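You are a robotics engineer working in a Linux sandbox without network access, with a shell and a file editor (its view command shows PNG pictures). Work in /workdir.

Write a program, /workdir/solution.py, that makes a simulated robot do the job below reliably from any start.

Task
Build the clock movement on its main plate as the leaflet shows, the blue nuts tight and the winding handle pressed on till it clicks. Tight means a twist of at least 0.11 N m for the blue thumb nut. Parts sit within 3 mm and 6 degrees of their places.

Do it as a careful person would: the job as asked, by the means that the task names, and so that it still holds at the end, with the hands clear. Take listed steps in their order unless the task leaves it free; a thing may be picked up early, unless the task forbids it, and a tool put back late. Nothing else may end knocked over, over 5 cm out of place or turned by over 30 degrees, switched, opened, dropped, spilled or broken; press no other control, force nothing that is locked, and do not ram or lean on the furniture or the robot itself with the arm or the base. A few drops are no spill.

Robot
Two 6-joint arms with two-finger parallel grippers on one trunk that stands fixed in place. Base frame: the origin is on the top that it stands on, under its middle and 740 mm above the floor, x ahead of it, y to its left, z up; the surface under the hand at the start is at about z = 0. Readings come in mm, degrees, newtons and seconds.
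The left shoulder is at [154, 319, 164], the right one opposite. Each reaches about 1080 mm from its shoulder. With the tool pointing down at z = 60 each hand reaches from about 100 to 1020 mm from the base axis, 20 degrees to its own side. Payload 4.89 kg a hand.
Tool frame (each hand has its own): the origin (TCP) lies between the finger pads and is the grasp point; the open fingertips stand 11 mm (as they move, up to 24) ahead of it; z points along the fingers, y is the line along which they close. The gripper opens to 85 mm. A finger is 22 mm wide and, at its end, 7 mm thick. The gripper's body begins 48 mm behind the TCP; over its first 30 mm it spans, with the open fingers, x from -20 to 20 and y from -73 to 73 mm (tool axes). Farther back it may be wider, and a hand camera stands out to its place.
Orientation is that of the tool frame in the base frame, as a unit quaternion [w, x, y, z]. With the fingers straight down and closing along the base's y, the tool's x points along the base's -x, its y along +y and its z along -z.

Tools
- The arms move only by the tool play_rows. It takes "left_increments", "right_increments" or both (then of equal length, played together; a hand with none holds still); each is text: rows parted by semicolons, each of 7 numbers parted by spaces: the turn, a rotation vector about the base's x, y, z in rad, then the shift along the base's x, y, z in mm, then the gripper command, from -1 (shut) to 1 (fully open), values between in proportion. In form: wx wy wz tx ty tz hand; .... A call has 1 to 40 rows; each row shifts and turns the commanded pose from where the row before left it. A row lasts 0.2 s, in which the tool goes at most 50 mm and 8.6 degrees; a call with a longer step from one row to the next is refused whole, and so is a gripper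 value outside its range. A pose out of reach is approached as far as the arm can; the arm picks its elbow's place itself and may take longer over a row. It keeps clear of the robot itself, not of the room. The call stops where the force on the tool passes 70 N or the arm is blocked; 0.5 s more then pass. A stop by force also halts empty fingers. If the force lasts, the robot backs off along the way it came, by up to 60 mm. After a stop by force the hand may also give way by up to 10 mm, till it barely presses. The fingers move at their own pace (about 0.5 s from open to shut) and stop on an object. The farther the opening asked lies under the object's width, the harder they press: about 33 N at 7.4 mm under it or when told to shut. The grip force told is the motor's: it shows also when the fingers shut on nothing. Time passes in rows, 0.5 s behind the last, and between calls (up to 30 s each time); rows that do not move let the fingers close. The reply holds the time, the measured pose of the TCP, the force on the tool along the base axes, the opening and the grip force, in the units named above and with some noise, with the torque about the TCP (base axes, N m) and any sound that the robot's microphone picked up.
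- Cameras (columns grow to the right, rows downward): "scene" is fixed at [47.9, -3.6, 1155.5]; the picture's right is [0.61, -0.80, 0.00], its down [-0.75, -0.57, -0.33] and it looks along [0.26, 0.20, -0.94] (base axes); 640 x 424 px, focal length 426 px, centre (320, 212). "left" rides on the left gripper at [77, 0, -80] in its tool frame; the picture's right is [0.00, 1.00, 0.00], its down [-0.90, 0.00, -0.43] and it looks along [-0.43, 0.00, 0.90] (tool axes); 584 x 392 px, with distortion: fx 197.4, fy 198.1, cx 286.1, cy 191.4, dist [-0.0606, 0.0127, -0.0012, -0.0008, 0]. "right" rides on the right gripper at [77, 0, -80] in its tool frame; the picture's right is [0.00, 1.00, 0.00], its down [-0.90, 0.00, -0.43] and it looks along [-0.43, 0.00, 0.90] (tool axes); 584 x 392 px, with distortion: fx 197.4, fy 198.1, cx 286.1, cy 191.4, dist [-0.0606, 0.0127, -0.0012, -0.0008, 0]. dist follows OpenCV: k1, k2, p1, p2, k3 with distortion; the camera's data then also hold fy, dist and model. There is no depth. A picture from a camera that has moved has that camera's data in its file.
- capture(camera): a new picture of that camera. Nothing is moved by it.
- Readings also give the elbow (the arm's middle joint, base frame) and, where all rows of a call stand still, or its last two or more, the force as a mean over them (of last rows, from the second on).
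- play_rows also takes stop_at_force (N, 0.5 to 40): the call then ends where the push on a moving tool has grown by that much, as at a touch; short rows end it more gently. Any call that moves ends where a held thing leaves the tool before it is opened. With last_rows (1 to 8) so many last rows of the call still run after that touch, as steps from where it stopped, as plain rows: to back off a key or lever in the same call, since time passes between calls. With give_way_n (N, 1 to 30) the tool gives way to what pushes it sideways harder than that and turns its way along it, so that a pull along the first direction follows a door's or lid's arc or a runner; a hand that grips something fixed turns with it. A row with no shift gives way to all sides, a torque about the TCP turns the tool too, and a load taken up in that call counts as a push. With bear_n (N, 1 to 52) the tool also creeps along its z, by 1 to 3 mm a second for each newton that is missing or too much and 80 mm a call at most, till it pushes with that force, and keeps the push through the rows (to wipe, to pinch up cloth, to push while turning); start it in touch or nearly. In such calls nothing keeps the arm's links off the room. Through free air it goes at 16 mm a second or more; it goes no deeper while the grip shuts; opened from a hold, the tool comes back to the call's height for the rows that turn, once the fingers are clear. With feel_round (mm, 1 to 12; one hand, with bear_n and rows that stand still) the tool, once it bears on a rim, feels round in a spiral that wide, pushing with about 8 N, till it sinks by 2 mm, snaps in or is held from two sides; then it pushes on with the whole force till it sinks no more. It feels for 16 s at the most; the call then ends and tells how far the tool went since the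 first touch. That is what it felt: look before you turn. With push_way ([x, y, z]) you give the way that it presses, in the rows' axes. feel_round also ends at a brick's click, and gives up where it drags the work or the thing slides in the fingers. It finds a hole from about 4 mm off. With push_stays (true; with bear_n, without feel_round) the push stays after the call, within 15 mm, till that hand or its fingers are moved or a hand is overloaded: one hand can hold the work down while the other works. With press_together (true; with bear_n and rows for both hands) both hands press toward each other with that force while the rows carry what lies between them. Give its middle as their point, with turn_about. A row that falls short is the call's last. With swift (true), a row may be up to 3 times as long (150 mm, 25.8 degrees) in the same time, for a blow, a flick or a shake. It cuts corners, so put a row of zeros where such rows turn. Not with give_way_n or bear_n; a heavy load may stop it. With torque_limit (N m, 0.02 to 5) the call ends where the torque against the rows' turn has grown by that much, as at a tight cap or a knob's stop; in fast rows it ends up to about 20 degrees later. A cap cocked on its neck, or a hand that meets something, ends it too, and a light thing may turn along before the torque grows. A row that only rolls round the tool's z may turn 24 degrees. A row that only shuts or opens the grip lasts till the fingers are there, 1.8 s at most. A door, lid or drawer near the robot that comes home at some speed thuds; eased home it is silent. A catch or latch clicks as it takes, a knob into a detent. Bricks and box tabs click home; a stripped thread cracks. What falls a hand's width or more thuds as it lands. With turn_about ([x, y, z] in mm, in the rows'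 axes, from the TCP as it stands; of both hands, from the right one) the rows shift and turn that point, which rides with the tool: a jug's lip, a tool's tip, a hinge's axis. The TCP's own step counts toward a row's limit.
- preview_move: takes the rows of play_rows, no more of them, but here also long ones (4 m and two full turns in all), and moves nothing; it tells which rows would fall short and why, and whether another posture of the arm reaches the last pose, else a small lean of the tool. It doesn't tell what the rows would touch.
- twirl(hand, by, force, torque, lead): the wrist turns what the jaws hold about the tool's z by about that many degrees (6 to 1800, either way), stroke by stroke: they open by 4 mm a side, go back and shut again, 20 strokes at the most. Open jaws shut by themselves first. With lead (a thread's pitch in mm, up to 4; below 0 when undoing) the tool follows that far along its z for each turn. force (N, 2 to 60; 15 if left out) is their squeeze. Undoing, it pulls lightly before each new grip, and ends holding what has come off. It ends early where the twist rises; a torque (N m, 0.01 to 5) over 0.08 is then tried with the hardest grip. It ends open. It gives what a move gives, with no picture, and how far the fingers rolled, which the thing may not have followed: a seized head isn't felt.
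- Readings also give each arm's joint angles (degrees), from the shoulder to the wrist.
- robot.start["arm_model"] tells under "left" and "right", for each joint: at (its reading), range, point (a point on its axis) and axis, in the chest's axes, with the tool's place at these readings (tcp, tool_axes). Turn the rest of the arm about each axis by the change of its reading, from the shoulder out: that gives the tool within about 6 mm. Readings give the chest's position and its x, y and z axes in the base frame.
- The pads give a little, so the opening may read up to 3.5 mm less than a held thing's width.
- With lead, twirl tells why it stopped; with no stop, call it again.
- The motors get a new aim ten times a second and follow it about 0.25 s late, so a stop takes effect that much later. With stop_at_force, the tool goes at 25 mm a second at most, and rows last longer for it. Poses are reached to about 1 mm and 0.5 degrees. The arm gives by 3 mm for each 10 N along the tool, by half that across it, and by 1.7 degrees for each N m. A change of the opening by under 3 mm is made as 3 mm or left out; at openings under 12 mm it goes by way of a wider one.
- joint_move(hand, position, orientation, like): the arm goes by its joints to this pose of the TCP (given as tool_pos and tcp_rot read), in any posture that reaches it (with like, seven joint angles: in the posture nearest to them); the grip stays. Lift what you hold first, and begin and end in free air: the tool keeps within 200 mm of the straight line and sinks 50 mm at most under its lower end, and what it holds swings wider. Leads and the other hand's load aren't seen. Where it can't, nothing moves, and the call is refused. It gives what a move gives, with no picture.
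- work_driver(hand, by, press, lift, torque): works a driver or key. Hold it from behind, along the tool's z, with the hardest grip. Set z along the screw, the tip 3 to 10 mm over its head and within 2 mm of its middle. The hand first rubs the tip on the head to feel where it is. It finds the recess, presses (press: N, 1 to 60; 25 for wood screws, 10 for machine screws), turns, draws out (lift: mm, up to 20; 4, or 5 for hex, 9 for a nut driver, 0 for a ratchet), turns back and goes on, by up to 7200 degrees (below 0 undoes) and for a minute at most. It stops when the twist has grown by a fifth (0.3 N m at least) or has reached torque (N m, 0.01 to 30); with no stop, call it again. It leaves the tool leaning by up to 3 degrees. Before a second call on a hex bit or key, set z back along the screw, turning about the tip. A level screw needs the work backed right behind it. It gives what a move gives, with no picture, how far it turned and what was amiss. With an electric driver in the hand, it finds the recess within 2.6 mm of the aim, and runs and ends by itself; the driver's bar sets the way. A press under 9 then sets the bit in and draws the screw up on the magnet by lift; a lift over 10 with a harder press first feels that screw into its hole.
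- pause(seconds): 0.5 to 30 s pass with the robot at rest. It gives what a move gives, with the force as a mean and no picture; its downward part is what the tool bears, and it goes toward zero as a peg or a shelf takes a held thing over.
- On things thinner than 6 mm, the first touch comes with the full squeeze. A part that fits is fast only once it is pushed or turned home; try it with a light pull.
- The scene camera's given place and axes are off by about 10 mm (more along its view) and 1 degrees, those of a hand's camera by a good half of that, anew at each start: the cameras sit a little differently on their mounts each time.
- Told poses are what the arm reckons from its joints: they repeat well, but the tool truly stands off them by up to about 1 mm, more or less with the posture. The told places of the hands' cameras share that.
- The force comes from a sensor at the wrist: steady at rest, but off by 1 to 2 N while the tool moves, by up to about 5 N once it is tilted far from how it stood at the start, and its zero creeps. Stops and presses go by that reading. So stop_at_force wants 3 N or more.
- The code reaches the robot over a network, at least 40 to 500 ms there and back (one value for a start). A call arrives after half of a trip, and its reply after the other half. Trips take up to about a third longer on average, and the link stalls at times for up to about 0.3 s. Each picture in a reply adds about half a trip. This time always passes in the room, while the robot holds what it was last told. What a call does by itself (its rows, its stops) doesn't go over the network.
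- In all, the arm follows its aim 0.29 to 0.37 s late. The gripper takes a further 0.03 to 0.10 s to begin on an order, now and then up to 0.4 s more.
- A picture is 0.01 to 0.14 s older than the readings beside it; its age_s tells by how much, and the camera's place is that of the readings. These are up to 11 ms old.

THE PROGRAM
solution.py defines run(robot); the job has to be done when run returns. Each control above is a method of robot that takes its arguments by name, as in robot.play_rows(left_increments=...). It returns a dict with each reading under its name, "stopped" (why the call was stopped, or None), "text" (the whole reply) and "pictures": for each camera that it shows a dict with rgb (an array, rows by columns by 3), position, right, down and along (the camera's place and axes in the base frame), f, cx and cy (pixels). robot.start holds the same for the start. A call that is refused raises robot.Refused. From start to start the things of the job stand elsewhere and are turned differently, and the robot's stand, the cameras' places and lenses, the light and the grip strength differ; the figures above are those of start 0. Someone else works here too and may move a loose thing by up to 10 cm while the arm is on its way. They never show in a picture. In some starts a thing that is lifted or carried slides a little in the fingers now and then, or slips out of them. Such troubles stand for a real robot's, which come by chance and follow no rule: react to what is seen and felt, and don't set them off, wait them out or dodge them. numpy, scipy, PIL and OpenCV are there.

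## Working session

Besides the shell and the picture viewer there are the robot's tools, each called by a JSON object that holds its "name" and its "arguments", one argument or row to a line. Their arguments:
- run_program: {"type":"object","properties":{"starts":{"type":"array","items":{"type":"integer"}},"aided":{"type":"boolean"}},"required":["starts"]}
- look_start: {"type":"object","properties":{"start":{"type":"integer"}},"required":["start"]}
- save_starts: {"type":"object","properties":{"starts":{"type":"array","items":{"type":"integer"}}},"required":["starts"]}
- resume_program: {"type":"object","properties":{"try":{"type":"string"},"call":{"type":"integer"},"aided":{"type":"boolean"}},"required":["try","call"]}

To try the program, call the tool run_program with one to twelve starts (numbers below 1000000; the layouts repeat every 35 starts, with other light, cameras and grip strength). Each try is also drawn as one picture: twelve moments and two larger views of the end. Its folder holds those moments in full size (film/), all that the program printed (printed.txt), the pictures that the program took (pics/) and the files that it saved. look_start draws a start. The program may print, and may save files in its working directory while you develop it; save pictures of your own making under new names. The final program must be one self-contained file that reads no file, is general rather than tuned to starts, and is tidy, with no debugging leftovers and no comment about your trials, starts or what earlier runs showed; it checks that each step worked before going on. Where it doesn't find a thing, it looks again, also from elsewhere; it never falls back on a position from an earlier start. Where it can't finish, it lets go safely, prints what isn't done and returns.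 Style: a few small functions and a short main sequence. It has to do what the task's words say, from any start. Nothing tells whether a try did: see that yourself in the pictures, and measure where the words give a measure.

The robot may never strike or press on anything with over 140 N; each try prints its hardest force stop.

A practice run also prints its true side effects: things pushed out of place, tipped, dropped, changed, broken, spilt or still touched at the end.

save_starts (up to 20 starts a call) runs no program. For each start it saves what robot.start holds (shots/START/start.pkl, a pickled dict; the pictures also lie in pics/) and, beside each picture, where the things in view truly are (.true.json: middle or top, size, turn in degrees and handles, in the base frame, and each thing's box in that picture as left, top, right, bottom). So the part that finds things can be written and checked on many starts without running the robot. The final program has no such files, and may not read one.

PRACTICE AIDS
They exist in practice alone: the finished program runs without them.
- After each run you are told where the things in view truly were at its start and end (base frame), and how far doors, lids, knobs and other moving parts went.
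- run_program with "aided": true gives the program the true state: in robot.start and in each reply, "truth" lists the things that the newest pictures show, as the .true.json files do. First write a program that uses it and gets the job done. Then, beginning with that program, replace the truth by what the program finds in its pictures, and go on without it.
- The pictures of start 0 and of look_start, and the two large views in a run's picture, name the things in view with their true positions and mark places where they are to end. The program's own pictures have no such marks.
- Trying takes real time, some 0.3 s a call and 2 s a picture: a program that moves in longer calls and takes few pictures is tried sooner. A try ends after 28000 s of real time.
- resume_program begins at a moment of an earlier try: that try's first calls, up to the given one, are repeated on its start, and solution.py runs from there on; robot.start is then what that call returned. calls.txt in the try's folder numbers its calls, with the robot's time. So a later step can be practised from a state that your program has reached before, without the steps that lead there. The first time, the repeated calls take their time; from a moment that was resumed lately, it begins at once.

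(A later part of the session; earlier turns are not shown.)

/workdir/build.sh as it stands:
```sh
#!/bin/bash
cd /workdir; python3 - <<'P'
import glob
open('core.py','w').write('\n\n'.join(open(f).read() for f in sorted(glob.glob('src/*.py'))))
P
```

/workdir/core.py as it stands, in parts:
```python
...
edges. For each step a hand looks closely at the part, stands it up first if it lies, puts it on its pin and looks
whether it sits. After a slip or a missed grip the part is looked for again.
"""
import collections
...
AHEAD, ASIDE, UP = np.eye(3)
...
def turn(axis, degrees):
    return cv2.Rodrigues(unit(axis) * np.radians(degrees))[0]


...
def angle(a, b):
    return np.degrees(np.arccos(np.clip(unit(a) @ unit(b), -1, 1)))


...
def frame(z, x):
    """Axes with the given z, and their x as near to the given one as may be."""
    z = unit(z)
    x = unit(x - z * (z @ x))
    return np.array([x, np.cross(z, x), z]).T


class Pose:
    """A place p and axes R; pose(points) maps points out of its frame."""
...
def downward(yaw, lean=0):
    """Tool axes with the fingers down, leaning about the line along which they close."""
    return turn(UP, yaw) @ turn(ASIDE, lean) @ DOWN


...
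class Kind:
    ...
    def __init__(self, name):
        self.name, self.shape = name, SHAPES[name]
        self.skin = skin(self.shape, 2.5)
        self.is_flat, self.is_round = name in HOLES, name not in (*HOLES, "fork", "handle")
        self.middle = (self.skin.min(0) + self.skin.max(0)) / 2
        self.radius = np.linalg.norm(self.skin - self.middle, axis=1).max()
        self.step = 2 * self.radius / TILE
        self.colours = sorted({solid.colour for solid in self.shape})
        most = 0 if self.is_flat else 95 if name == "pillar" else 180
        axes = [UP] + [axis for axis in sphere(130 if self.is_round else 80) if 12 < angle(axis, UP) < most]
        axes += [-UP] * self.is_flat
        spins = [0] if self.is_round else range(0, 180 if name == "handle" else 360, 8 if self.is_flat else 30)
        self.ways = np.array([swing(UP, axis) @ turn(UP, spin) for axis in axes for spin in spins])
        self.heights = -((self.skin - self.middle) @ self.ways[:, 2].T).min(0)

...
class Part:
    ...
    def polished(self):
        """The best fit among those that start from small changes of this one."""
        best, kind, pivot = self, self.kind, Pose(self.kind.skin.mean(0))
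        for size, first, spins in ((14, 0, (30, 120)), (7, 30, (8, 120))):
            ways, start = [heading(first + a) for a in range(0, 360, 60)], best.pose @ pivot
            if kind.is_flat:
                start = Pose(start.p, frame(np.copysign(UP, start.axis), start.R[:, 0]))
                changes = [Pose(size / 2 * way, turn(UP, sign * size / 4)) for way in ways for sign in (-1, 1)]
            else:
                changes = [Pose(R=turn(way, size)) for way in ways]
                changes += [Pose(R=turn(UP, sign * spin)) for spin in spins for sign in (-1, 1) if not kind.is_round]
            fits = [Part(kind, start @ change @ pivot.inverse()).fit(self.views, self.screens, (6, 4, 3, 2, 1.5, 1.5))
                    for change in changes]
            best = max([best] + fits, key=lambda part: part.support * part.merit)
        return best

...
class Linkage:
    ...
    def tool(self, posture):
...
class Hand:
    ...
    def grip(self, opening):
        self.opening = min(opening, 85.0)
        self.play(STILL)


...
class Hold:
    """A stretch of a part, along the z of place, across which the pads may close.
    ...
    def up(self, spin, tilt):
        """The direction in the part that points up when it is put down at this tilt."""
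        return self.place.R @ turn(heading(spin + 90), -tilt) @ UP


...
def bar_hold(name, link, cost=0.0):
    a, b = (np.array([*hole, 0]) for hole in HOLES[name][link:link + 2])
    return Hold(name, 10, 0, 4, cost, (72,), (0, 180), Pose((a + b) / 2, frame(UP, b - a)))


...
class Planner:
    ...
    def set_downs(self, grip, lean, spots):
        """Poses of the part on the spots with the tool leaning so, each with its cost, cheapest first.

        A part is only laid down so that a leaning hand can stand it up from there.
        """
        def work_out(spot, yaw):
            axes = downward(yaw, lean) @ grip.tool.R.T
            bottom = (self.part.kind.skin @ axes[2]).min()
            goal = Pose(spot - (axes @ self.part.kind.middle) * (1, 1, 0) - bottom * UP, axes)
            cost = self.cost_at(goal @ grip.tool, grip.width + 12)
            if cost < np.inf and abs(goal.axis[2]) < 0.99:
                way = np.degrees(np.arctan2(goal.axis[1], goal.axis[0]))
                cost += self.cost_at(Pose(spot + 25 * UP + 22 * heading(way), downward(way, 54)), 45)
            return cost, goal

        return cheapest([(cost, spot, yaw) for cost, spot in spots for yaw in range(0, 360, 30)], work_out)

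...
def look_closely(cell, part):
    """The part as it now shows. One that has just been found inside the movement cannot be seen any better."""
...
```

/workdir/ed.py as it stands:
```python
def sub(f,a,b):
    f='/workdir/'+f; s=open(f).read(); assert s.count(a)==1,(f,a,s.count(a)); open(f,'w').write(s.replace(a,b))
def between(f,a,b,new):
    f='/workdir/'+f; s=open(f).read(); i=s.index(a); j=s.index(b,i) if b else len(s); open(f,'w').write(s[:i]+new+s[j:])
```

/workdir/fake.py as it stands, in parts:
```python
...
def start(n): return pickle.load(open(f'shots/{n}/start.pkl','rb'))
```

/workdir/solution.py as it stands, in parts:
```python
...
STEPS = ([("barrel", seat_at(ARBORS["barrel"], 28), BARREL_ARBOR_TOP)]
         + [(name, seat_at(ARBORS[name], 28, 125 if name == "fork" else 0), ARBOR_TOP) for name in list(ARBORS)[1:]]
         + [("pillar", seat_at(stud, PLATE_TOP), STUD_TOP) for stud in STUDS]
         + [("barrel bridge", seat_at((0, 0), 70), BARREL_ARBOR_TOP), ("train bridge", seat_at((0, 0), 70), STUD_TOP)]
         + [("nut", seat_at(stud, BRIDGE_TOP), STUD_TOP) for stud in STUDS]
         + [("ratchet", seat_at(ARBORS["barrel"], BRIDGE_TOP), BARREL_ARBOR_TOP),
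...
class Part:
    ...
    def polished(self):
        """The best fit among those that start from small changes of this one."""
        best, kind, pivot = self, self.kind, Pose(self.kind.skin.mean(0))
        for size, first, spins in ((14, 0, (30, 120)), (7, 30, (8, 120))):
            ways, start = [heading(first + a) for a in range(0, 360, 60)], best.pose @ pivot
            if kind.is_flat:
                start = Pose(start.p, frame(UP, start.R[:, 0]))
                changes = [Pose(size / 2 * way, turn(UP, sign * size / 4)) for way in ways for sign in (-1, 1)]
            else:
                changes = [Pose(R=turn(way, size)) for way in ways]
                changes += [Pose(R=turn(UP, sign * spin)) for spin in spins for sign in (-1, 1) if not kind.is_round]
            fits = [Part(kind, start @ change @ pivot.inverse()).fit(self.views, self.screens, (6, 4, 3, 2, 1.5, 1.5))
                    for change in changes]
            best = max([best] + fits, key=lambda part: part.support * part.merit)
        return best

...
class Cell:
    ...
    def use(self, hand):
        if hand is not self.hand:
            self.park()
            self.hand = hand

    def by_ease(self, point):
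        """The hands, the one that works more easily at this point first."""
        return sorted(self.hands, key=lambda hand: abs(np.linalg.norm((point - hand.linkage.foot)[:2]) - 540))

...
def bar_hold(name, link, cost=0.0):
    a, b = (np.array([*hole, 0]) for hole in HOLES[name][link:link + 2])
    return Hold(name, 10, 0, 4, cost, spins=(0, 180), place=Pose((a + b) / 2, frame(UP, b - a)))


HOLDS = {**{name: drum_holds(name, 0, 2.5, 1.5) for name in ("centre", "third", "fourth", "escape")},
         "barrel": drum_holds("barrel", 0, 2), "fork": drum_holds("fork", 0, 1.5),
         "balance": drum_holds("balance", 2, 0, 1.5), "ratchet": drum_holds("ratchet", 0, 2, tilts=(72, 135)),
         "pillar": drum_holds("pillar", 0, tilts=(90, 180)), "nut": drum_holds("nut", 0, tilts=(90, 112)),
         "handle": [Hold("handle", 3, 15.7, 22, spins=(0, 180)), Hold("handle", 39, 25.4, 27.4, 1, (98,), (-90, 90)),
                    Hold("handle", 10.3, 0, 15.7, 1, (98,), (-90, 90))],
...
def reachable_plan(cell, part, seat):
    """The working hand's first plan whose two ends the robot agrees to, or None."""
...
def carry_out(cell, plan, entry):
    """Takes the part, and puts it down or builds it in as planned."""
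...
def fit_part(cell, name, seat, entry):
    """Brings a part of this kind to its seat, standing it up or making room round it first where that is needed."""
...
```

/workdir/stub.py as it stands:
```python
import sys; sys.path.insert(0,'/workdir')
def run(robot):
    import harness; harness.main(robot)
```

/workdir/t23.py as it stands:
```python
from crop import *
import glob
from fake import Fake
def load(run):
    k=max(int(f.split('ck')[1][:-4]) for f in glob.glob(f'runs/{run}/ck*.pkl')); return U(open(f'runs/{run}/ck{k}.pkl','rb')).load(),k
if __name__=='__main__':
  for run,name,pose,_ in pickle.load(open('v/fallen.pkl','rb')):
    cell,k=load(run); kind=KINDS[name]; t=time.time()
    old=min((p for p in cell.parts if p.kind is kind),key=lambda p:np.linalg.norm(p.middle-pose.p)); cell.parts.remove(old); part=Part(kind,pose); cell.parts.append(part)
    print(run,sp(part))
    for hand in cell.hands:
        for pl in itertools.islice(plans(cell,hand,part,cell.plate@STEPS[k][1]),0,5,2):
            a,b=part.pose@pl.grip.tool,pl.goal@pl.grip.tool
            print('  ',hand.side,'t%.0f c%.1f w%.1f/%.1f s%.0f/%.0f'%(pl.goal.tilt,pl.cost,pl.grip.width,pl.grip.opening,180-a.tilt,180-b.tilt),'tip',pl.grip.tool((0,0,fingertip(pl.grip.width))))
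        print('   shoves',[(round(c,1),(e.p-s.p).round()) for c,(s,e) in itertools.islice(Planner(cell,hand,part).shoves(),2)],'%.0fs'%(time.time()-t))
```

```bash
cd /workdir; export OMP_NUM_THREADS=1 OPENBLAS_NUM_THREADS=1; grep "=== step 11" runs/044_start7/log.txt runs/044_start3/log.txt runs/044_start1/log.txt; cat > sc_flip.py <<'E'
part=next(p for p in cell.parts if p.kind.name=='barrel bridge')
cell.use(cell.by_ease(part.middle)[0]); part=look_closely(cell,part)
for h in HOLDS['barrel bridge']: h.tilts=(108,-108)
plan=core.reachable_plan(cell,part,None)
core.carry_out(cell,plan,None)
for h in HOLDS['barrel bridge']: h.tilts=(0,72,-72)
core.fit_part(cell,*STEPS[11])
E
cat det.py | head -30; cp stub.py solution.py; echo '{"ckpt":"runs/044_start7/ck11.pkl","script":"sc_flip.py"}' > dev.json
```

```text
runs/044_start7/log.txt:[669 1172 1012] === step 11 barrel bridge
runs/044_start3/log.txt:[643 1108 927] === step 11 barrel bridge
runs/044_start1/log.txt:[673 1173 1031] === step 11 barrel bridge
"""offline: stock-taking on survey data -> v/cell{n}.pkl"""
from sv import *
from fake import Fake
import time,sys,collections
def mkcell(d):
    cell=Cell(Fake(d.start)); cell.set_plate(d.plate); return cell
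def one(n):
    d=load(n); t=time.time(); cell=mkcell(d); V=[v for v in d.views if v.tag in('cal','survey')]
    cell.floor=Floor(cell.plate,V); lf=cell.floor.leaflet=spot_leaflet(cell.plate,V); cell.furniture[-1]=easel(lf,215); F=take_stock(cell,V,cell.floor.grid); out=[]
    cell.floor.pegs=[peg for peg in cell.floor.pegs if all(distance(part.solids, peg.pose.p + 5 * UP) > 12 for part in cell.parts)]
    miss=[k.name for k in missing(cell)]; used=set(); S=hot_spots(V,cell.floor.grid) if miss else []
    for k,tt in things(d):
        c=np.array(tt['centre']); P=[p for p in F if p.kind.name==k]
        p=min(P,key=lambda p:np.linalg.norm(p.middle-c),default=None)
        if p is None or np.linalg.norm(p.middle-c)>25:
            out.append('%s@%d,%d rank %s'%(k,*c[:2],[i for i,s in enumerate(S) if np.linalg.norm((s-c)[:2])<25][:1])); continue
        e=np.linalg.norm(p.middle-c if k!='fork' else p.pose((-4.6,0,21))-c); tl=p.pose.tilt; used.add(id(p))
        if e>(3.5 if k not in HOLES else 9) or abs(tl-tt['tilt'])>6: out.append('%s@%d,%d e%.1f t%d/%d su%.2f'%(k,*c[:2],e,tl,tt['tilt'],p.support))
    ex=['%s t%d %.2f'%(p.kind.name,p.pose.tilt,p.support) for p in F if id(p) not in used and (not p.is_upright or p.support<.5)]
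    pickle.dump((d.plate,cell.floor,[(p.kind.name,p.pose) for p in F]),open(f'v/cell{n}.pkl','wb'))
    return str(cell.plate.local(lf.p).round())+'%.1f '%np.degrees(cell.plate.step_to(lf)[5])+'%d %ds pegs %d MISS %s BAD %s X %s'%(n,time.time()-t,len(cell.floor.pegs),miss,out,ex)
if __name__=='__main__':
    for r in pool(one,[int(a) for a in sys.argv[1:]] or range(35)): print(r,flush=True)
```

{"name": "resume_program", "arguments": {
  "try": "044_start7",
  "call": 669,
  "aided": true
}}

```text
start 7: the program ran to its end; ended at 2522 s after 653 calls; force stops 0; side effects: none; picture: runs/054_start7/film.png
truly, at the start (base frame, mm): mainspring barrel middle [195.0, 333.0, 26.0], turned 162.0 degrees; centre wheel middle [258.0, 258.0, 29.0], turned -90.0 degrees; third wheel middle [310.0, 352.0, 29.0], turned -2.0 degrees; fourth wheel middle [396.0, 345.0, 29.0], turned -82.0 degrees; escape wheel middle [306.0, 190.0, 21.0], turned -135.0 degrees; pallet fork middle [465.0, 389.0, 29.0], turned 117.0 degrees; balance wheel middle [162.0, 190.0, 21.0], turned -124.0 degrees; ratchet wheel middle [281.0, 408.0, 10.0], turned -140.0 degrees; barrel bridge middle [337.0, -199.0, 20.0], turned -93.0 degrees; train bridge middle [170.0, -212.0, 20.0], turned -93.0 degrees; brass pillar middle [283.0, -96.0, 22.0], turned -180.0 degrees; brass pillar middle [441.0, 47.0, 30.0], turned -136.0 degrees; brass pillar middle [359.0, 43.0, 28.0], turned -142.0 degrees; brass pillar middle [271.0, -40.0, 28.0], turned 35.0 degrees; blue thumb nut middle [209.0, 103.0, 9.0], turned 83.0 degrees; blue thumb nut middle [492.0, 2.0, 15.0], turned -179.0 degrees
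truly, at the end (base frame, mm): mainspring barrel middle [284.0, 128.0, 49.0], turned -172.0 degrees; centre wheel middle [303.0, 100.0, 49.0], turned -75.0 degrees; third wheel middle [286.0, 74.0, 49.0], turned -56.0 degrees; fourth wheel middle [310.0, 60.0, 49.0], turned -38.0 degrees; escape wheel middle [314.0, 36.0, 49.0], turned -70.0 degrees; pallet fork middle [291.0, 20.0, 49.0], turned 35.0 degrees; balance wheel middle [273.0, 7.0, 49.0], turned 176.0 degrees; ratchet wheel middle [281.0, 408.0, 10.0], turned -140.0 degrees; barrel bridge middle [396.0, -204.0, 15.0], turned -170.0 degrees; train bridge middle [170.0, -212.0, 20.0], turned -93.0 degrees; brass pillar middle [302.0, -17.0, 48.0], turned 124.0 degrees; brass pillar middle [247.0, 80.0, 48.0], turned 178.0 degrees; brass pillar middle [342.0, 106.0, 48.0], turned -127.0 degrees; brass pillar middle [251.0, 156.0, 48.0], turned 65.0 degrees; blue thumb nut middle [209.0, 103.0, 9.0], turned 83.0 degrees; blue thumb nut middle [492.0, 2.0, 15.0], turned -179.0 degrees
Trying again: the barrel bridge is not where it was thought to be.
Trying again: the way was cut short: stopped in row 19 (left hand): the held thing left the tool; the commanded pose is now the measured one.
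Trying again: the way was cut short: stopped in row 17 (left hand): the held thing left the tool; the commanded pose is now the measured one.
Trying again: the lift was cut short: stopped in row 5 (left hand): the held thing left the tool; the commanded pose is now the measured one.
Trying again: the grip on the barrel bridge missed.
Trying again: the barrel bridge did not come out of the movement.
Trying again: the barrel bridge is not where it was thought to be.
Trying again: the way was cut short: stopped in row 12 (left hand): the held thing left the tool; the commanded pose is now the measured one.
Trying again: the barrel bridge is not where it was thought to be.
Trying again: the barrel bridge is not where it was thought to be.
ceback (most recent call last):
  File "/workdir/harness.py", line 90, in main
    Cell(r); exec(open('/workdir/'+cfg['script']).read(),dict(globals(),cell=S.cell,robot=r))
             ~~~~^^^^^^^^^^^^^^^^^^^^^^^^^^^^^^^^^^^^^^^^^^^^^^^^^^^^^^^^^^^^^^^^^^^^^^^^^^^^
  File "<string>", line 7, in <module>
  File "/workdir/harness.py", line 85, in fit_part
    checkpoint(cell,*step); fit(cell,*step)
                            ~~~^^^^^^^^^^^^
  File "/workdir/core.py", line 2161, in fit_part
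    raise Trouble(f"the {name} could not be fitted")
core.Trouble: the barrel bridge could not be fitted

rss 492 cpu 480 built 11 calls 653 sim 2521 real 1734
```

```bash
cd /workdir; cp sol045.py solution.py; grep -v "refused" runs/054_start7/log.txt | cut -c1-190 | head -50
```

```text
[13 1195 21]  stock 3 ['barrel bridge [ 337.7 -198.6   20.3] t0 su0.64 true[-0.7 -0.4 -0.3] t0'] miss []
[15 1195 23]  plan left relay t108 [ 116.9 -109.6   62.2] c25.2 w10.0/20.0 s50/58 tip [-34.1  38.3   4. ]
[23 1212 38]  took barrel bridge [ 337.6 -198.4   20.1] t0 su0.64 true[-0.6 -0.6 -0.1] t0 w 10.0
[27 1218 51]  hold [-0.7  0.5 -0. ] [ 0.   0.  -0.2] w 10.0 su 0.52 true[-0.9 -0.4  2. ] t108
[32 1227 63]    * play_rows stopped in row 13 (left hand): the force on the tool changed by as muc  [139.1 -91.1  32.8] F [ 1.6  0.8 -0.1] w 10.0
[35 1232 67]  put down barrel bridge [143.2 -58.7  47.3] t108 su0.00
[35 1232 67] === step 11 barrel bridge
[44 1253 94]  stock 3 ['barrel bridge [134.2 -53.7   2.8] t0 su0.78 true[-0.2 -0.3 -0.8] t0'] miss []
[44 1253 94] PRINT Trying again: the barrel bridge is not where it was thought to be.
[56 1279 116]  stock 3 ['barrel bridge [134.2 -53.7   2.6] t0 su0.72 true[-0.2 -0.3 -0.6] t0'] miss []
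[58 1279 118]  plan left relay t0 [ 437.8 -174.8    0. ] c6.6 w10.0/20.0 s20/20 tip [-36.5   7.1   4. ]
[64 1295 131]  took barrel bridge [134.2 -53.7   2.6] t0 su0.72 true[-0.2 -0.3 -0.6] t0 w 10.0
[68 1301 143]  hold [0.  0.3 0. ] [-0.  -0.   0.2] w 10.0 su 0.76 true[-0.8  0.1 -1.1] t0
[74 1312 160]    * play_rows stopped in row 13 (left hand): the force on the tool changed by as muc  [ 453.3 -215.4   26.9] F [1.3 0.1 0.6] w 10.0
[77 1316 163]  put down barrel bridge [ 458.1 -230.1    2.5] t0 su0.00
[86 1331 178]  stock 3 ['barrel bridge [ 457.5 -229.8    2.6] t0 su0.69 true[-0.5 -0.2 -0.6] t0'] miss []
[88 1331 179]  plan left seat c3.3 w10.0/20.0 s0/0 tip [-43.9   1.9   0.5]
[98 1350 197]  took barrel bridge [ 457.5 -229.8    2.5] t0 su0.69 true[-0.5 -0.2 -0.5] t0 w 10.0
[101 1356 210]    * play_rows stopped in row 19 (left hand): the held thing left the tool; the comma  [326.6  74.  128.3] F [ 0.2 -0.6  0. ] w 0.0
[101 1356 210] PRINT Trying again: the way was cut short: stopped in row 19 (left hand): the held thing left the tool; the commanded pose is now the measured one.
[116 1378 231]  stock 4 ['barrel bridge [415.7  35.9  10.4] t0 su0.72 true[ 0.3  0.1 -0.4] t0'] miss []
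[116 1378 231]  inside barrel bridge [326.6  74.  128.3] []
[125 1397 247]  stock 3 ['barrel bridge [415.9  36.   10.5] t0 su0.66 true[ 0.1 -0.  -0.5] t0'] miss []
[127 1397 249]  plan left seat c3.1 w10.0/20.0 s0/0 tip [-43.9   1.9   0.5]
[137 1420 267]  took barrel bridge [415.8  35.9  10.6] t0 su0.66 true[ 0.2  0.1 -0.6] t0 w 10.0
[140 1425 279]    * play_rows stopped in row 17 (left hand): the held thing left the tool; the comma  [293.6 114.4 127.9] F [0.7 0.1 0.6] w 0.0
[140 1425 279] PRINT Trying again: the way was cut short: stopped in row 17 (left hand): the held thing left the tool; the commanded pose is now the measured one.
[152 1440 301]  stock 3 [] miss ['barrel bridge']
[164 1468 324]  stock 4 [] miss ['barrel bridge']
[183 1496 420]  rummage [344.5 124.6  32.4] t51 true[-0.5  0.4  0.6] t50 56s
[183 1496 420]  inside barrel bridge [293.6 114.4 127.9] ['barrel bridge [344.4 124.9  32.6] t52 su0.57 true[-0.4  0.1  0.4] t50']
[192 1543 468]  stock 3 ['barrel bridge [344.7 124.9  32.6] t50 su0.63 true[-0.7  0.1  0.4] t50', 'nut [375.1 121.8   6.4] t0 su0.64 '] miss []
[194 1543 477]  plan left relay t50 [105.2 -43.5  53.4] c28.9 w17.4/24.4 s0/0 tip [-97.7 -41.8   1.7]
[204 1567 490]  took barrel bridge [344.7 125.   32.5] t50 su0.63 true[-0.7 -0.   0.5] t50 w 9.2
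[205 1569 493]    * play_rows stopped in row 5 (left hand): the held thing left the tool; the comman  [352.  184.1  69.4] F [-0.1  0.2  0.3] w 0.0
[205 1569 493] PRINT Trying again: the lift was cut short: stopped in row 5 (left hand): the held thing left the tool; the commanded pose is now the measured one.
[220 1590 515]  stock 4 [] miss ['barrel bridge']
[239 1621 610]  rummage [333.4 105.   35.4] t90 true[-0.4  1.   1.6] t90 54s
[239 1621 610]  inside barrel bridge [352.  184.1  69.4] ['barrel bridge [333.2 106.5  36.9] t90 su0.64 true[-0.2 -0.5  0.1] t90']
[245 1661 651]  plan right relay t90 [ 440.  -218.7   64.7] c32.3 w6.2/13.2 s20/20 tip [-19.8  13.9   4. ]
[256 1685 668] PRINT Trying again: the grip on the barrel bridge missed.
[271 1708 691]  stock 4 ['nut [375.3 122.2   6.8] t0 su0.74 '] miss ['barrel bridge']
[290 1739 787]  rummage [333.4 104.6  37.5] t81 true[-0.4 -0.6 -0.5] t80 54s
[290 1739 787]  inside barrel bridge [333.2 106.5  36.9] ['barrel bridge [333.4 104.3  37.3] t81 su0.61 true[-0.4 -0.3 -0.3] t80']
[292 1739 819]  plan right relay t81 [ 433.8 -212.4   63.9] c31.9 w6.3/13.3 s20/20 tip [-19.6  16.6  -0. ]
[301 1796 850]  stock 3 ['nut [375.4 121.9   6.9] t0 su0.73 '] miss []
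[303 1796 855]  plan right relay t0 [ 455.4 -304.9    0. ] c4.2 w17.5/27.5 s0/0 tip [6.  0.  5.3]
[313 1817 869]  took nut [375.4 121.9   6.7] t0 su0.73  w 18.0
[317 1825 880]  hold [0.4 0.3 0. ] [-0. -0.  0.] w 18.0 su 0.66 
[323 1835 892]    * play_rows stopped in row 12 (right hand): the force on the tool changed by as mu  [ 461.7 -304.8   30.5] F [0.9 0.3 0.7] w 18.0
```

```bash
cd /workdir; grep -v "refused" runs/054_start7/log.txt | cut -c1-190 | sed -n 51,100p; grep -h "slipped\|left the tool" runs/04[35]*/printed.txt runs/046*/printed.txt runs/03[23]*/printed.txt | cut -c1-60 | sed 's/row [0-9]*/row/' | sort | uniq -c
```

```text
[326 1839 895]  put down nut [ 455.3 -304.6    7. ] t0 su0.00
[335 1859 920]  stock 3 ['barrel bridge [333.2 104.2  36.9] t81 su0.65 true[-0.2 -0.2  0.1] t80'] miss []
[337 1859 928]  plan right relay t81 [108.3 111.6  63.9] c32.1 w6.3/13.3 s20/20 tip [-19.4  16.4   0.1]
[347 1881 943]  took barrel bridge [333.3 104.2  37.3] t81 su0.65 true[-0.3 -0.2 -0.3] t80 w 4.0
[348 1885 954]    * play_rows stopped in row 17 (right hand): the held thing left the tool; the comm  [328.5  83.  166.2] F [-0.1  1.4  0.2] w 0.0
[351 1888 956] PRINT Trying again: the barrel bridge did not come out of the movement.
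[366 1910 984]  stock 4 [] miss ['barrel bridge']
[385 1946 1084]  rummage [331.1 119.6  33.2] t70 true[-0.1  0.4  0.8] t69 55s
[385 1946 1084]  inside barrel bridge [328.5  82.9 170.4] ['barrel bridge [331.1 119.8  33.5] t70 su0.68 true[-0.1  0.2  0.5] t69']
[394 1992 1129]  stock 3 ['barrel bridge [331.1 119.5  34.1] t70 su0.74 true[-0.1  0.5 -0.1] t69'] miss []
[396 1992 1138]  plan right relay t70 [ 486.8 -230.9   62.5] c31.3 w6.1/13.1 s0/0 tip [-26.5  40.2   1. ]
[406 2019 1155]  took barrel bridge [331.  119.6  34. ] t70 su0.74 true[-0.   0.4 -0. ] t69 w 4.8
[410 2026 1167]  hold [-1. -0. -0.] [-0.   0.   0.2] w 4.0 su 0.23 true[-0.5 -2.8 -4.7] t87
[416 2036 1183]    * play_rows stopped in row 12 (right hand): the force on the tool changed by as mu  [ 506.  -214.7   47.1] F [0.9 0.2 0.4] w 4.0
[419 2042 1190]  put down barrel bridge [ 458.7 -212.2   15.9] t70 su0.00
[428 2063 1217]  stock 3 ['barrel bridge [ 458.9 -206.5    2. ] t179 su0.84 '] miss []
[430 2063 1224]  plan right relay t179 [ 38.2 278.8   3.4] c37.7 w15.5/22.5 s0/0 tip [-55.8  -6.    3.4]
[436 2081 1235]  took barrel bridge [ 459.  -206.5    2.2] t179 su0.84  w 15.5
[440 2090 1252]  hold [-0.4  0.6  0.8] [-0.   9.   0.3] w 15.5 su 0.58 true[-0.4  0.1 -0.8] t172
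[446 2101 1270]    * play_rows stopped in row 13 (right hand): the force on the tool changed by as mu  [ 74.9 231.7  25.2] F [0.5 0.  0.2] w 15.5
[449 2105 1273]  put down barrel bridge [ 83.5 241.2   2.8] t179 su0.00
[462 2134 1304]  stock 3 ['barrel bridge [ 83.3 241.2   2.1] t180 su0.73 true[-0.3 -0.2 -0.1] t180'] miss []
[464 2134 1307]  plan left relay t72 [100.  -18.9  61. ] c27.1 w10.0/20.0 s60/48 tip [-33.9  36.8  -6.5]
[474 2156 1322]  took barrel bridge [ 83.2 241.3   2. ] t180 su0.73 true[-0.2 -0.3  0. ] t180 w 10.0
[477 2164 1335]  high carry 170
[478 2164 1336]  hold [-0.6  0.2 -0. ] [ 0.  -0.  -0.1] w 10.0 su 0.57 true[ 0.6  0.1 -0.5] t73
[480 2169 1344]    * play_rows stopped in row 12 (left hand): the force on the tool changed by as muc  [129.5 -21.5  36.4] F [0.5 0.7 2.9] w 10.0
[482 2172 1347]  put down barrel bridge [146.  -52.6  48.7] t72 su0.00
[491 2190 1370]  stock 3 ['barrel bridge [134.3 -51.3   2.6] t178 su0.80 true[-0.3  0.3 -0.6] t180'] miss []
[491 2190 1370] PRINT Trying again: the barrel bridge is not where it was thought to be.
[503 2221 1404]  stock 3 ['barrel bridge [134.4 -51.2   2.2] t179 su0.73 true[-0.4  0.2 -0.2] t180'] miss []
[505 2221 1411]  plan left relay t179 [ 400.6 -222.3    5.4] c37.3 w10.2/17.2 s20/20 tip [-43.6   2.2  -0.3]
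[515 2248 1428]  took barrel bridge [134.4 -51.2   2.1] t179 su0.73 true[-0.4  0.2 -0.1] t180 w 9.5
[518 2253 1437]    * play_rows stopped in row 12 (left hand): the held thing left the tool; the comma  [ 357.1 -183.9   53.4] F [1.4 0.6 1. ] w 0.0
[518 2253 1437] PRINT Trying again: the way was cut short: stopped in row 12 (left hand): the held thing left the tool; the commanded pose is now the measured one.
[533 2273 1459]  stock 4 ['barrel bridge [ 324.4 -157.4   11.8] t161 su0.73 true[-0.4 -0.6  0.2] t160'] miss []
[533 2273 1460]  inside barrel bridge [ 357.1 -183.9   53.4] []
[546 2303 1487]  stock 3 ['barrel bridge [ 323.8 -157.5   12.3] t160 su0.76 true[ 0.2 -0.5 -0.3] t160'] miss []
[548 2303 1491]  plan right relay t72 [ 453.5 -252.2   97.9] c18.9 w10.0/20.0 s46/58 tip [-50.   -2.4  -3.5]
[557 2324 1506]  took barrel bridge [ 323.6 -157.5   11.8] t160 su0.76 true[ 0.4 -0.5  0.2] t160 w 10.0
[561 2330 1518]  hold [0.  0.4 0. ] [-0.   0.   0.4] w 10.0 su 0.35 true[-2.8  1.1 -1.1] t70
[567 2341 1532]    * play_rows stopped in row 12 (right hand): the force on the tool changed by as mu  [ 475.9 -235.3   69.6] F [0.2 1.  1.8] w 10.0
[569 2344 1536]  put down barrel bridge [ 458.5 -212.5   55.6] t72 su0.00
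[578 2358 1558]  stock 3 ['barrel bridge [ 395.  -199.7   10.2] t156 su0.74 true[ 0.  -0.3  0.8] t154'] miss []
[578 2358 1558] PRINT Trying again: the barrel bridge is not where it was thought to be.
[590 2388 1583]  stock 3 ['barrel bridge [ 395.2 -200.1   10.8] t155 su0.76 true[-0.2  0.1  0.2] t154'] miss []
[592 2388 1586]  plan right relay t72 [ 77.2 184.   61. ] c22.9 w10.0/20.0 s52/48 tip [-33.9  36.8  -5. ]
[602 2410 1602]  took barrel bridge [ 395.2 -200.1   10.8] t155 su0.76 true[-0.2  0.1  0.2] t154 w 10.0
[606 2420 1618]  hold [-5.2 -0.2  3.4] [-0.   9.   0.1] w 10.0 su 0.66 true[-4.9  0.3 -0. ] t76
[610 2429 1628]  put down barrel bridge [ 83.9 241.3  54.6] t72 su0.00
      1 Trying again: the hand was stopped: stopped in row (left h
      6 Trying again: the lift was cut short: stopped in row (left
     13 Trying again: the lift was cut short: stopped in row (righ
      1 Trying again: the way was cut short: stopped in row (left
      9 Trying again: the way was cut short: stopped in row (left 
      2 Trying again: the way was cut short: stopped in row (righ
      7 Trying again: the way was cut short: stopped in row (right
```

```bash
cd /workdir; export OMP_NUM_THREADS=1 OPENBLAS_NUM_THREADS=1; cat > e1.py <<'E'
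from ed import *
sub('src/37_search.py','        axes += [-UP] * self.is_flat\n','')
sub('src/37_search.py','frame(np.copysign(UP, start.axis), start.R[:, 0])','frame(UP, start.R[:, 0])')
sub('src/60_plan.py','return Hold(name, 10, 0, 4, cost, (72,), (0, 180), Pose((a + b) / 2, frame(UP, b - a)))','return Hold(name, 10, 0, 4, cost, spins=(0, 180), place=Pose((a + b) / 2, frame(UP, b - a)))')
sub('src/60_plan.py','''        A part is only laid down so that a leaning hand can stand it up from there.
''','''        A part is only laid down so that a leaning hand can stand it up from there. A bridge that is held on its edge
        is tipped, so that it comes to lie the right way up.
''')
sub('src/60_plan.py','''            axes = downward(yaw, lean) @ grip.tool.R.T
''','''            axes = downward(yaw, lean) @ grip.tool.R.T
            if self.part.kind.is_flat:
                axes = turn(np.cross(axes[:, 2], UP), np.clip(angle(axes[:, 2], UP) - 45, 0, 45)) @ axes
''')
E
python3 e1.py; ./build.sh; awk 'length>120' core.py; sed -i 's/^    print(run,sp(part))/    print(run,sp(part))\n    if not kind.is_flat: continue/' t23.py; python3 t23.py; cp stub.py solution.py; echo '{"ckpt":"runs/044_start7/ck11.pkl","lost":[337,-198],"stop":12}' > dev.json
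```

```text
044_start12 third [268.5 -19.3  45.4] t136 su0.00
044_start14 fork [292.   68.7  61.6] t87 su0.00
044_start2 balance [305.9  76.6  65.2] t55 su0.00
044_start7 barrel bridge [296.3 109.   67. ] t91 su0.00
   left t46 c32.8 w6.0/13.0 s20/53 tip [-26.   23.9   0.7]
   left t46 c34.8 w6.0/13.0 s0/45 tip [-22.2  21.8   4.4]
   left t46 c35.6 w6.1/13.1 s0/45 tip [-21.5  18.1   0.1]
   shoves [(np.float64(12.9), array([ 28., -10.,   0.])), (np.float64(13.9), array([ 28., -10.,   0.]))] 9s
   right t46 c32.0 w6.0/13.0 s20/53 tip [-26.   23.9   0.7]
   right t46 c33.0 w6.0/13.0 s0/45 tip [-22.2  21.8   4.4]
   right t46 c33.1 w6.2/13.2 s0/45 tip [-20.8  17.2   4.3]
   shoves [(np.float64(13.0), array([ 28., -10.,   0.])), (np.float64(13.2), array([ 28., -10.,   0.]))] 17s
044_start4 pillar [ 247.  -290.3   32.5] t90 su0.00
```

{"name": "resume_program", "arguments": {
  "try": "044_start7",
  "call": 695,
  "aided": true
}}

```text
start 7: the program ran to its end; ended at 1465 s after 122 calls; force stops 0; side effects: none; picture: runs/055_start7/film.png
truly, at the start (base frame, mm): mainspring barrel middle [195.0, 333.0, 26.0], turned 162.0 degrees; centre wheel middle [258.0, 258.0, 29.0], turned -90.0 degrees; third wheel middle [310.0, 352.0, 29.0], turned -2.0 degrees; fourth wheel middle [396.0, 345.0, 29.0], turned -82.0 degrees; escape wheel middle [306.0, 190.0, 21.0], turned -135.0 degrees; pallet fork middle [465.0, 389.0, 29.0], turned 117.0 degrees; balance wheel middle [162.0, 190.0, 21.0], turned -124.0 degrees; ratchet wheel middle [281.0, 408.0, 10.0], turned -140.0 degrees; barrel bridge middle [337.0, -199.0, 20.0], turned -93.0 degrees; train bridge middle [170.0, -212.0, 20.0], turned -93.0 degrees; brass pillar middle [283.0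, -96.0, 22.0], turned -180.0 degrees; brass pillar middle [441.0, 47.0, 30.0], turned -136.0 degrees; brass pillar middle [359.0, 43.0, 28.0], turned -142.0 degrees; brass pillar middle [271.0, -40.0, 28.0], turned 35.0 degrees; blue thumb nut middle [209.0, 103.0, 9.0], turned 83.0 degrees; blue thumb nut middle [492.0, 2.0, 15.0], turned -179.0 degrees
truly, at the end (base frame, mm): mainspring barrel middle [284.0, 128.0, 49.0], turned -172.0 degrees; centre wheel middle [304.0, 100.0, 49.0], turned -39.0 degrees; third wheel middle [286.0, 74.0, 49.0], turned -56.0 degrees; fourth wheel middle [310.0, 60.0, 49.0], turned -37.0 degrees; escape wheel middle [315.0, 36.0, 49.0], turned -71.0 degrees; pallet fork middle [291.0, 20.0, 49.0], turned 35.0 degrees; balance wheel middle [273.0, 7.0, 49.0], turned 176.0 degrees; ratchet wheel middle [281.0, 408.0, 10.0], turned -140.0 degrees; barrel bridge middle [297.0, 129.0, 72.0], turned -90.0 degrees; train bridge middle [170.0, -212.0, 20.0], turned -93.0 degrees; brass pillar middle [302.0, -17.0, 48.0], turned 124.0 degrees; brass pillar middle [247.0, 80.0, 48.0], turned 178.0 degrees; brass pillar middle [251.0, 156.0, 48.0], turned 67.0 degrees; blue thumb nut middle [209.0, 103.0, 9.0], turned 83.0 degrees; blue thumb nut middle [492.0, 2.0, 15.0], turned -179.0 degrees; blue thumb nut middle [375.0, 122.0, 7.0], turned 155.0 degrees
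Stopped: dev stop. Not fitted: train bridge, nut, nut, nut, nut, ratchet, handle.
rss 346 cpu 119 built 12 calls 122 sim 1465 real 321
```

```bash
cd /workdir; cp sol045.py solution.py; grep -v "refused" runs/055_start7/log.txt | cut -c1-170 | head -50
```

```text
[12 1231 19]  stock 3 [] miss ['barrel bridge']
[24 1257 38]  stock 4 [] miss ['barrel bridge']
[43 1286 143]  rummage [295.8 109.2  67.1] t91 true[ 0.2 -0.2 -0.1] t91 65s
[43 1286 144]  inside barrel bridge [306.7  93.3 127. ] ['barrel bridge [296.4 108.8  67.1] t91 su0.67 true[-0.4  0.2 -0.1] t91']
[43 1286 144] === step 11 barrel bridge
[45 1286 175]  plan right relay t46 [ 506.7 -204.5   49.5] c31.2 w6.1/13.1 s0/45 tip [-24.9  24.9   0.3]
[55 1336 190]  took barrel bridge [296.3 108.8  67.2] t91 su0.67 true[-0.3  0.2 -0.2] t91 w 4.8
[58 1344 207]  high carry 175
[59 1344 209]  hold [0.4 0.3 0. ] [ 0.   0.  -0.1] w 4.0 su 0.10 true[-2.  11.4 -2. ] t47
[65 1355 220]    * play_rows stopped in row 12 (right hand): the force on the tool changed by as mu  [ 504.8 -196.4   41.8] F [-0.1 -0.5  0.8] w 4.0
[68 1361 224]  put down barrel bridge [ 458.3 -202.3   16.3] t46 su0.00
[77 1384 251]  stock 3 ['barrel bridge [ 453.9 -185.5    2.2] t0 su0.79 true[ 0.1 -0.5 -0.2] t0'] miss []
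[79 1384 255]  plan right seat c3.9 w10.0/20.0 s0/0 tip [-43.9   1.9   1. ]
[85 1402 265]  took barrel bridge [ 453.9 -185.5    2.2] t0 su0.79 true[ 0.1 -0.5 -0.2] t0 w 9.5
[89 1408 275]  hold [-0.1 -0.3  0. ] [-0. -0.  0.] w 9.5 su 0.54 true[-1.1  0.4 -0.1] t1
[90 1410 278]  slide from [295.2 113.7 121.3]
[92 1417 288]    * play_rows stopped in row 14 (right hand): the force on the tool changed by as mu  [295.4 113.7  96.1] F [-0.7 -0.4  0.9] w 9.5
[92 1417 288]  slid to 0.3 over seat [295.4 113.7  96.1]
[96 1421 292]  sits True 0.45 true[ 0.1  0.3 -0. ] t1
[115 1453 315]  over 0.52 6
[115 1453 315]  over 0.56 6
[115 1453 315]  over 0.59 6
[115 1453 315]  over 0.57 6
[115 1453 315]  over 0.46 6
[115 1453 315]  over 0.49 6
[115 1453 315]  over 0.49 6
[115 1453 315]  over 0.72 6
[115 1453 315]  over 0.65 6
[115 1453 315]  over 0.63 6
[115 1453 315]  over 0.61 6
[115 1453 315]  over 0.58 6
[115 1453 315] PRINT Stopped: dev stop. Not fitted: train bridge, nut, nut, nut, nut, ratchet, handle.
```

```bash
cd /workdir; cat > e1.py <<'E'
from ed import *
sub('src/10_base.py','''whether it sits. After a slip or a missed grip the part is looked for again.
''','''whether it sits. After a slip or a missed grip the part is looked for again; if it has to be fetched out of the
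movement, what is already built is checked afterwards.
''')
E
python3 e1.py; ./build.sh; awk 'length>120' core.py; python3 - <<'E'
import ast,re,collections
s=open('core.py').read(); t=ast.parse(s)
words=collections.Counter(re.findall(r'[A-Za-z_]\w*',s))
for n in ast.walk(t):
    if isinstance(n,(ast.FunctionDef,ast.ClassDef)) and words[n.name]<2 and not n.name.startswith('__'): print('unused',n.name)
for n in t.body:
    if isinstance(n,ast.Assign):
        for m in ast.walk(n.targets[0]):
            if isinstance(m,ast.Name) and words[m.id]<2: print('unused',m.id)
print(sorted(((n.end_lineno-n.lineno+1,n.name) for n in ast.walk(t) if isinstance(n,ast.FunctionDef)))[-8:])
print([w for w in('open','truth','pickle','imwrite','load') if re.search(r'(?<![.\w])'+w+r'\(',s) or w=='truth' and w in s])
E
grep -n "#" core.py | cut -c1-150; cp core.py sol056.py; cp core.py solution.py; echo '{}' > dev.json; wc -l solution.py
```

```text
unused run
[(19, 'survey'), (20, 'guesses'), (20, 'links'), (21, 'carry_out'), (23, 'discover'), (24, 'fit_part'), (25, 'take'), (26, 'shoves')]
[]
100:# ---------------------------------------------------------------- solid shapes
232:# ---------------------------------------------------------------- the kit, in mm
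235:MIRROR, NOTHING = -1, -2  # polished shafts look like steel, or like what is round them
237:# Places on the main plate: x to the right and y away, as in the leaflet's view from above.
297:# The leaflet's steps: each part, its seat on the plate, and the height at which it meets its pin.
307:# ---------------------------------------------------------------- seeing
309:# Each material's shades: their weight, and mean and spread of log(R/G), log(B/G) and log(G / the bench's G).
568:# ---------------------------------------------------------------- finding the parts
936:# ---------------------------------------------------------------- finding a part that fell into the movement
1044:# ---------------------------------------------------------------- the arms
1233:# ---------------------------------------------------------------- getting about
1389:# ---------------------------------------------------------------- looking round
1534:# ---------------------------------------------------------------- choosing a grip
1661:        step = 22.5 if self.part.kind.name == "fork" else 15  # its eight-sided hub must not turn in the grip
1830:# ---------------------------------------------------------------- handling the parts
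1950:    if 30 < place.tilt < 80:  # it will lean on the fingers, which must neither catch in its spokes nor tip it back
2180 solution.py
```

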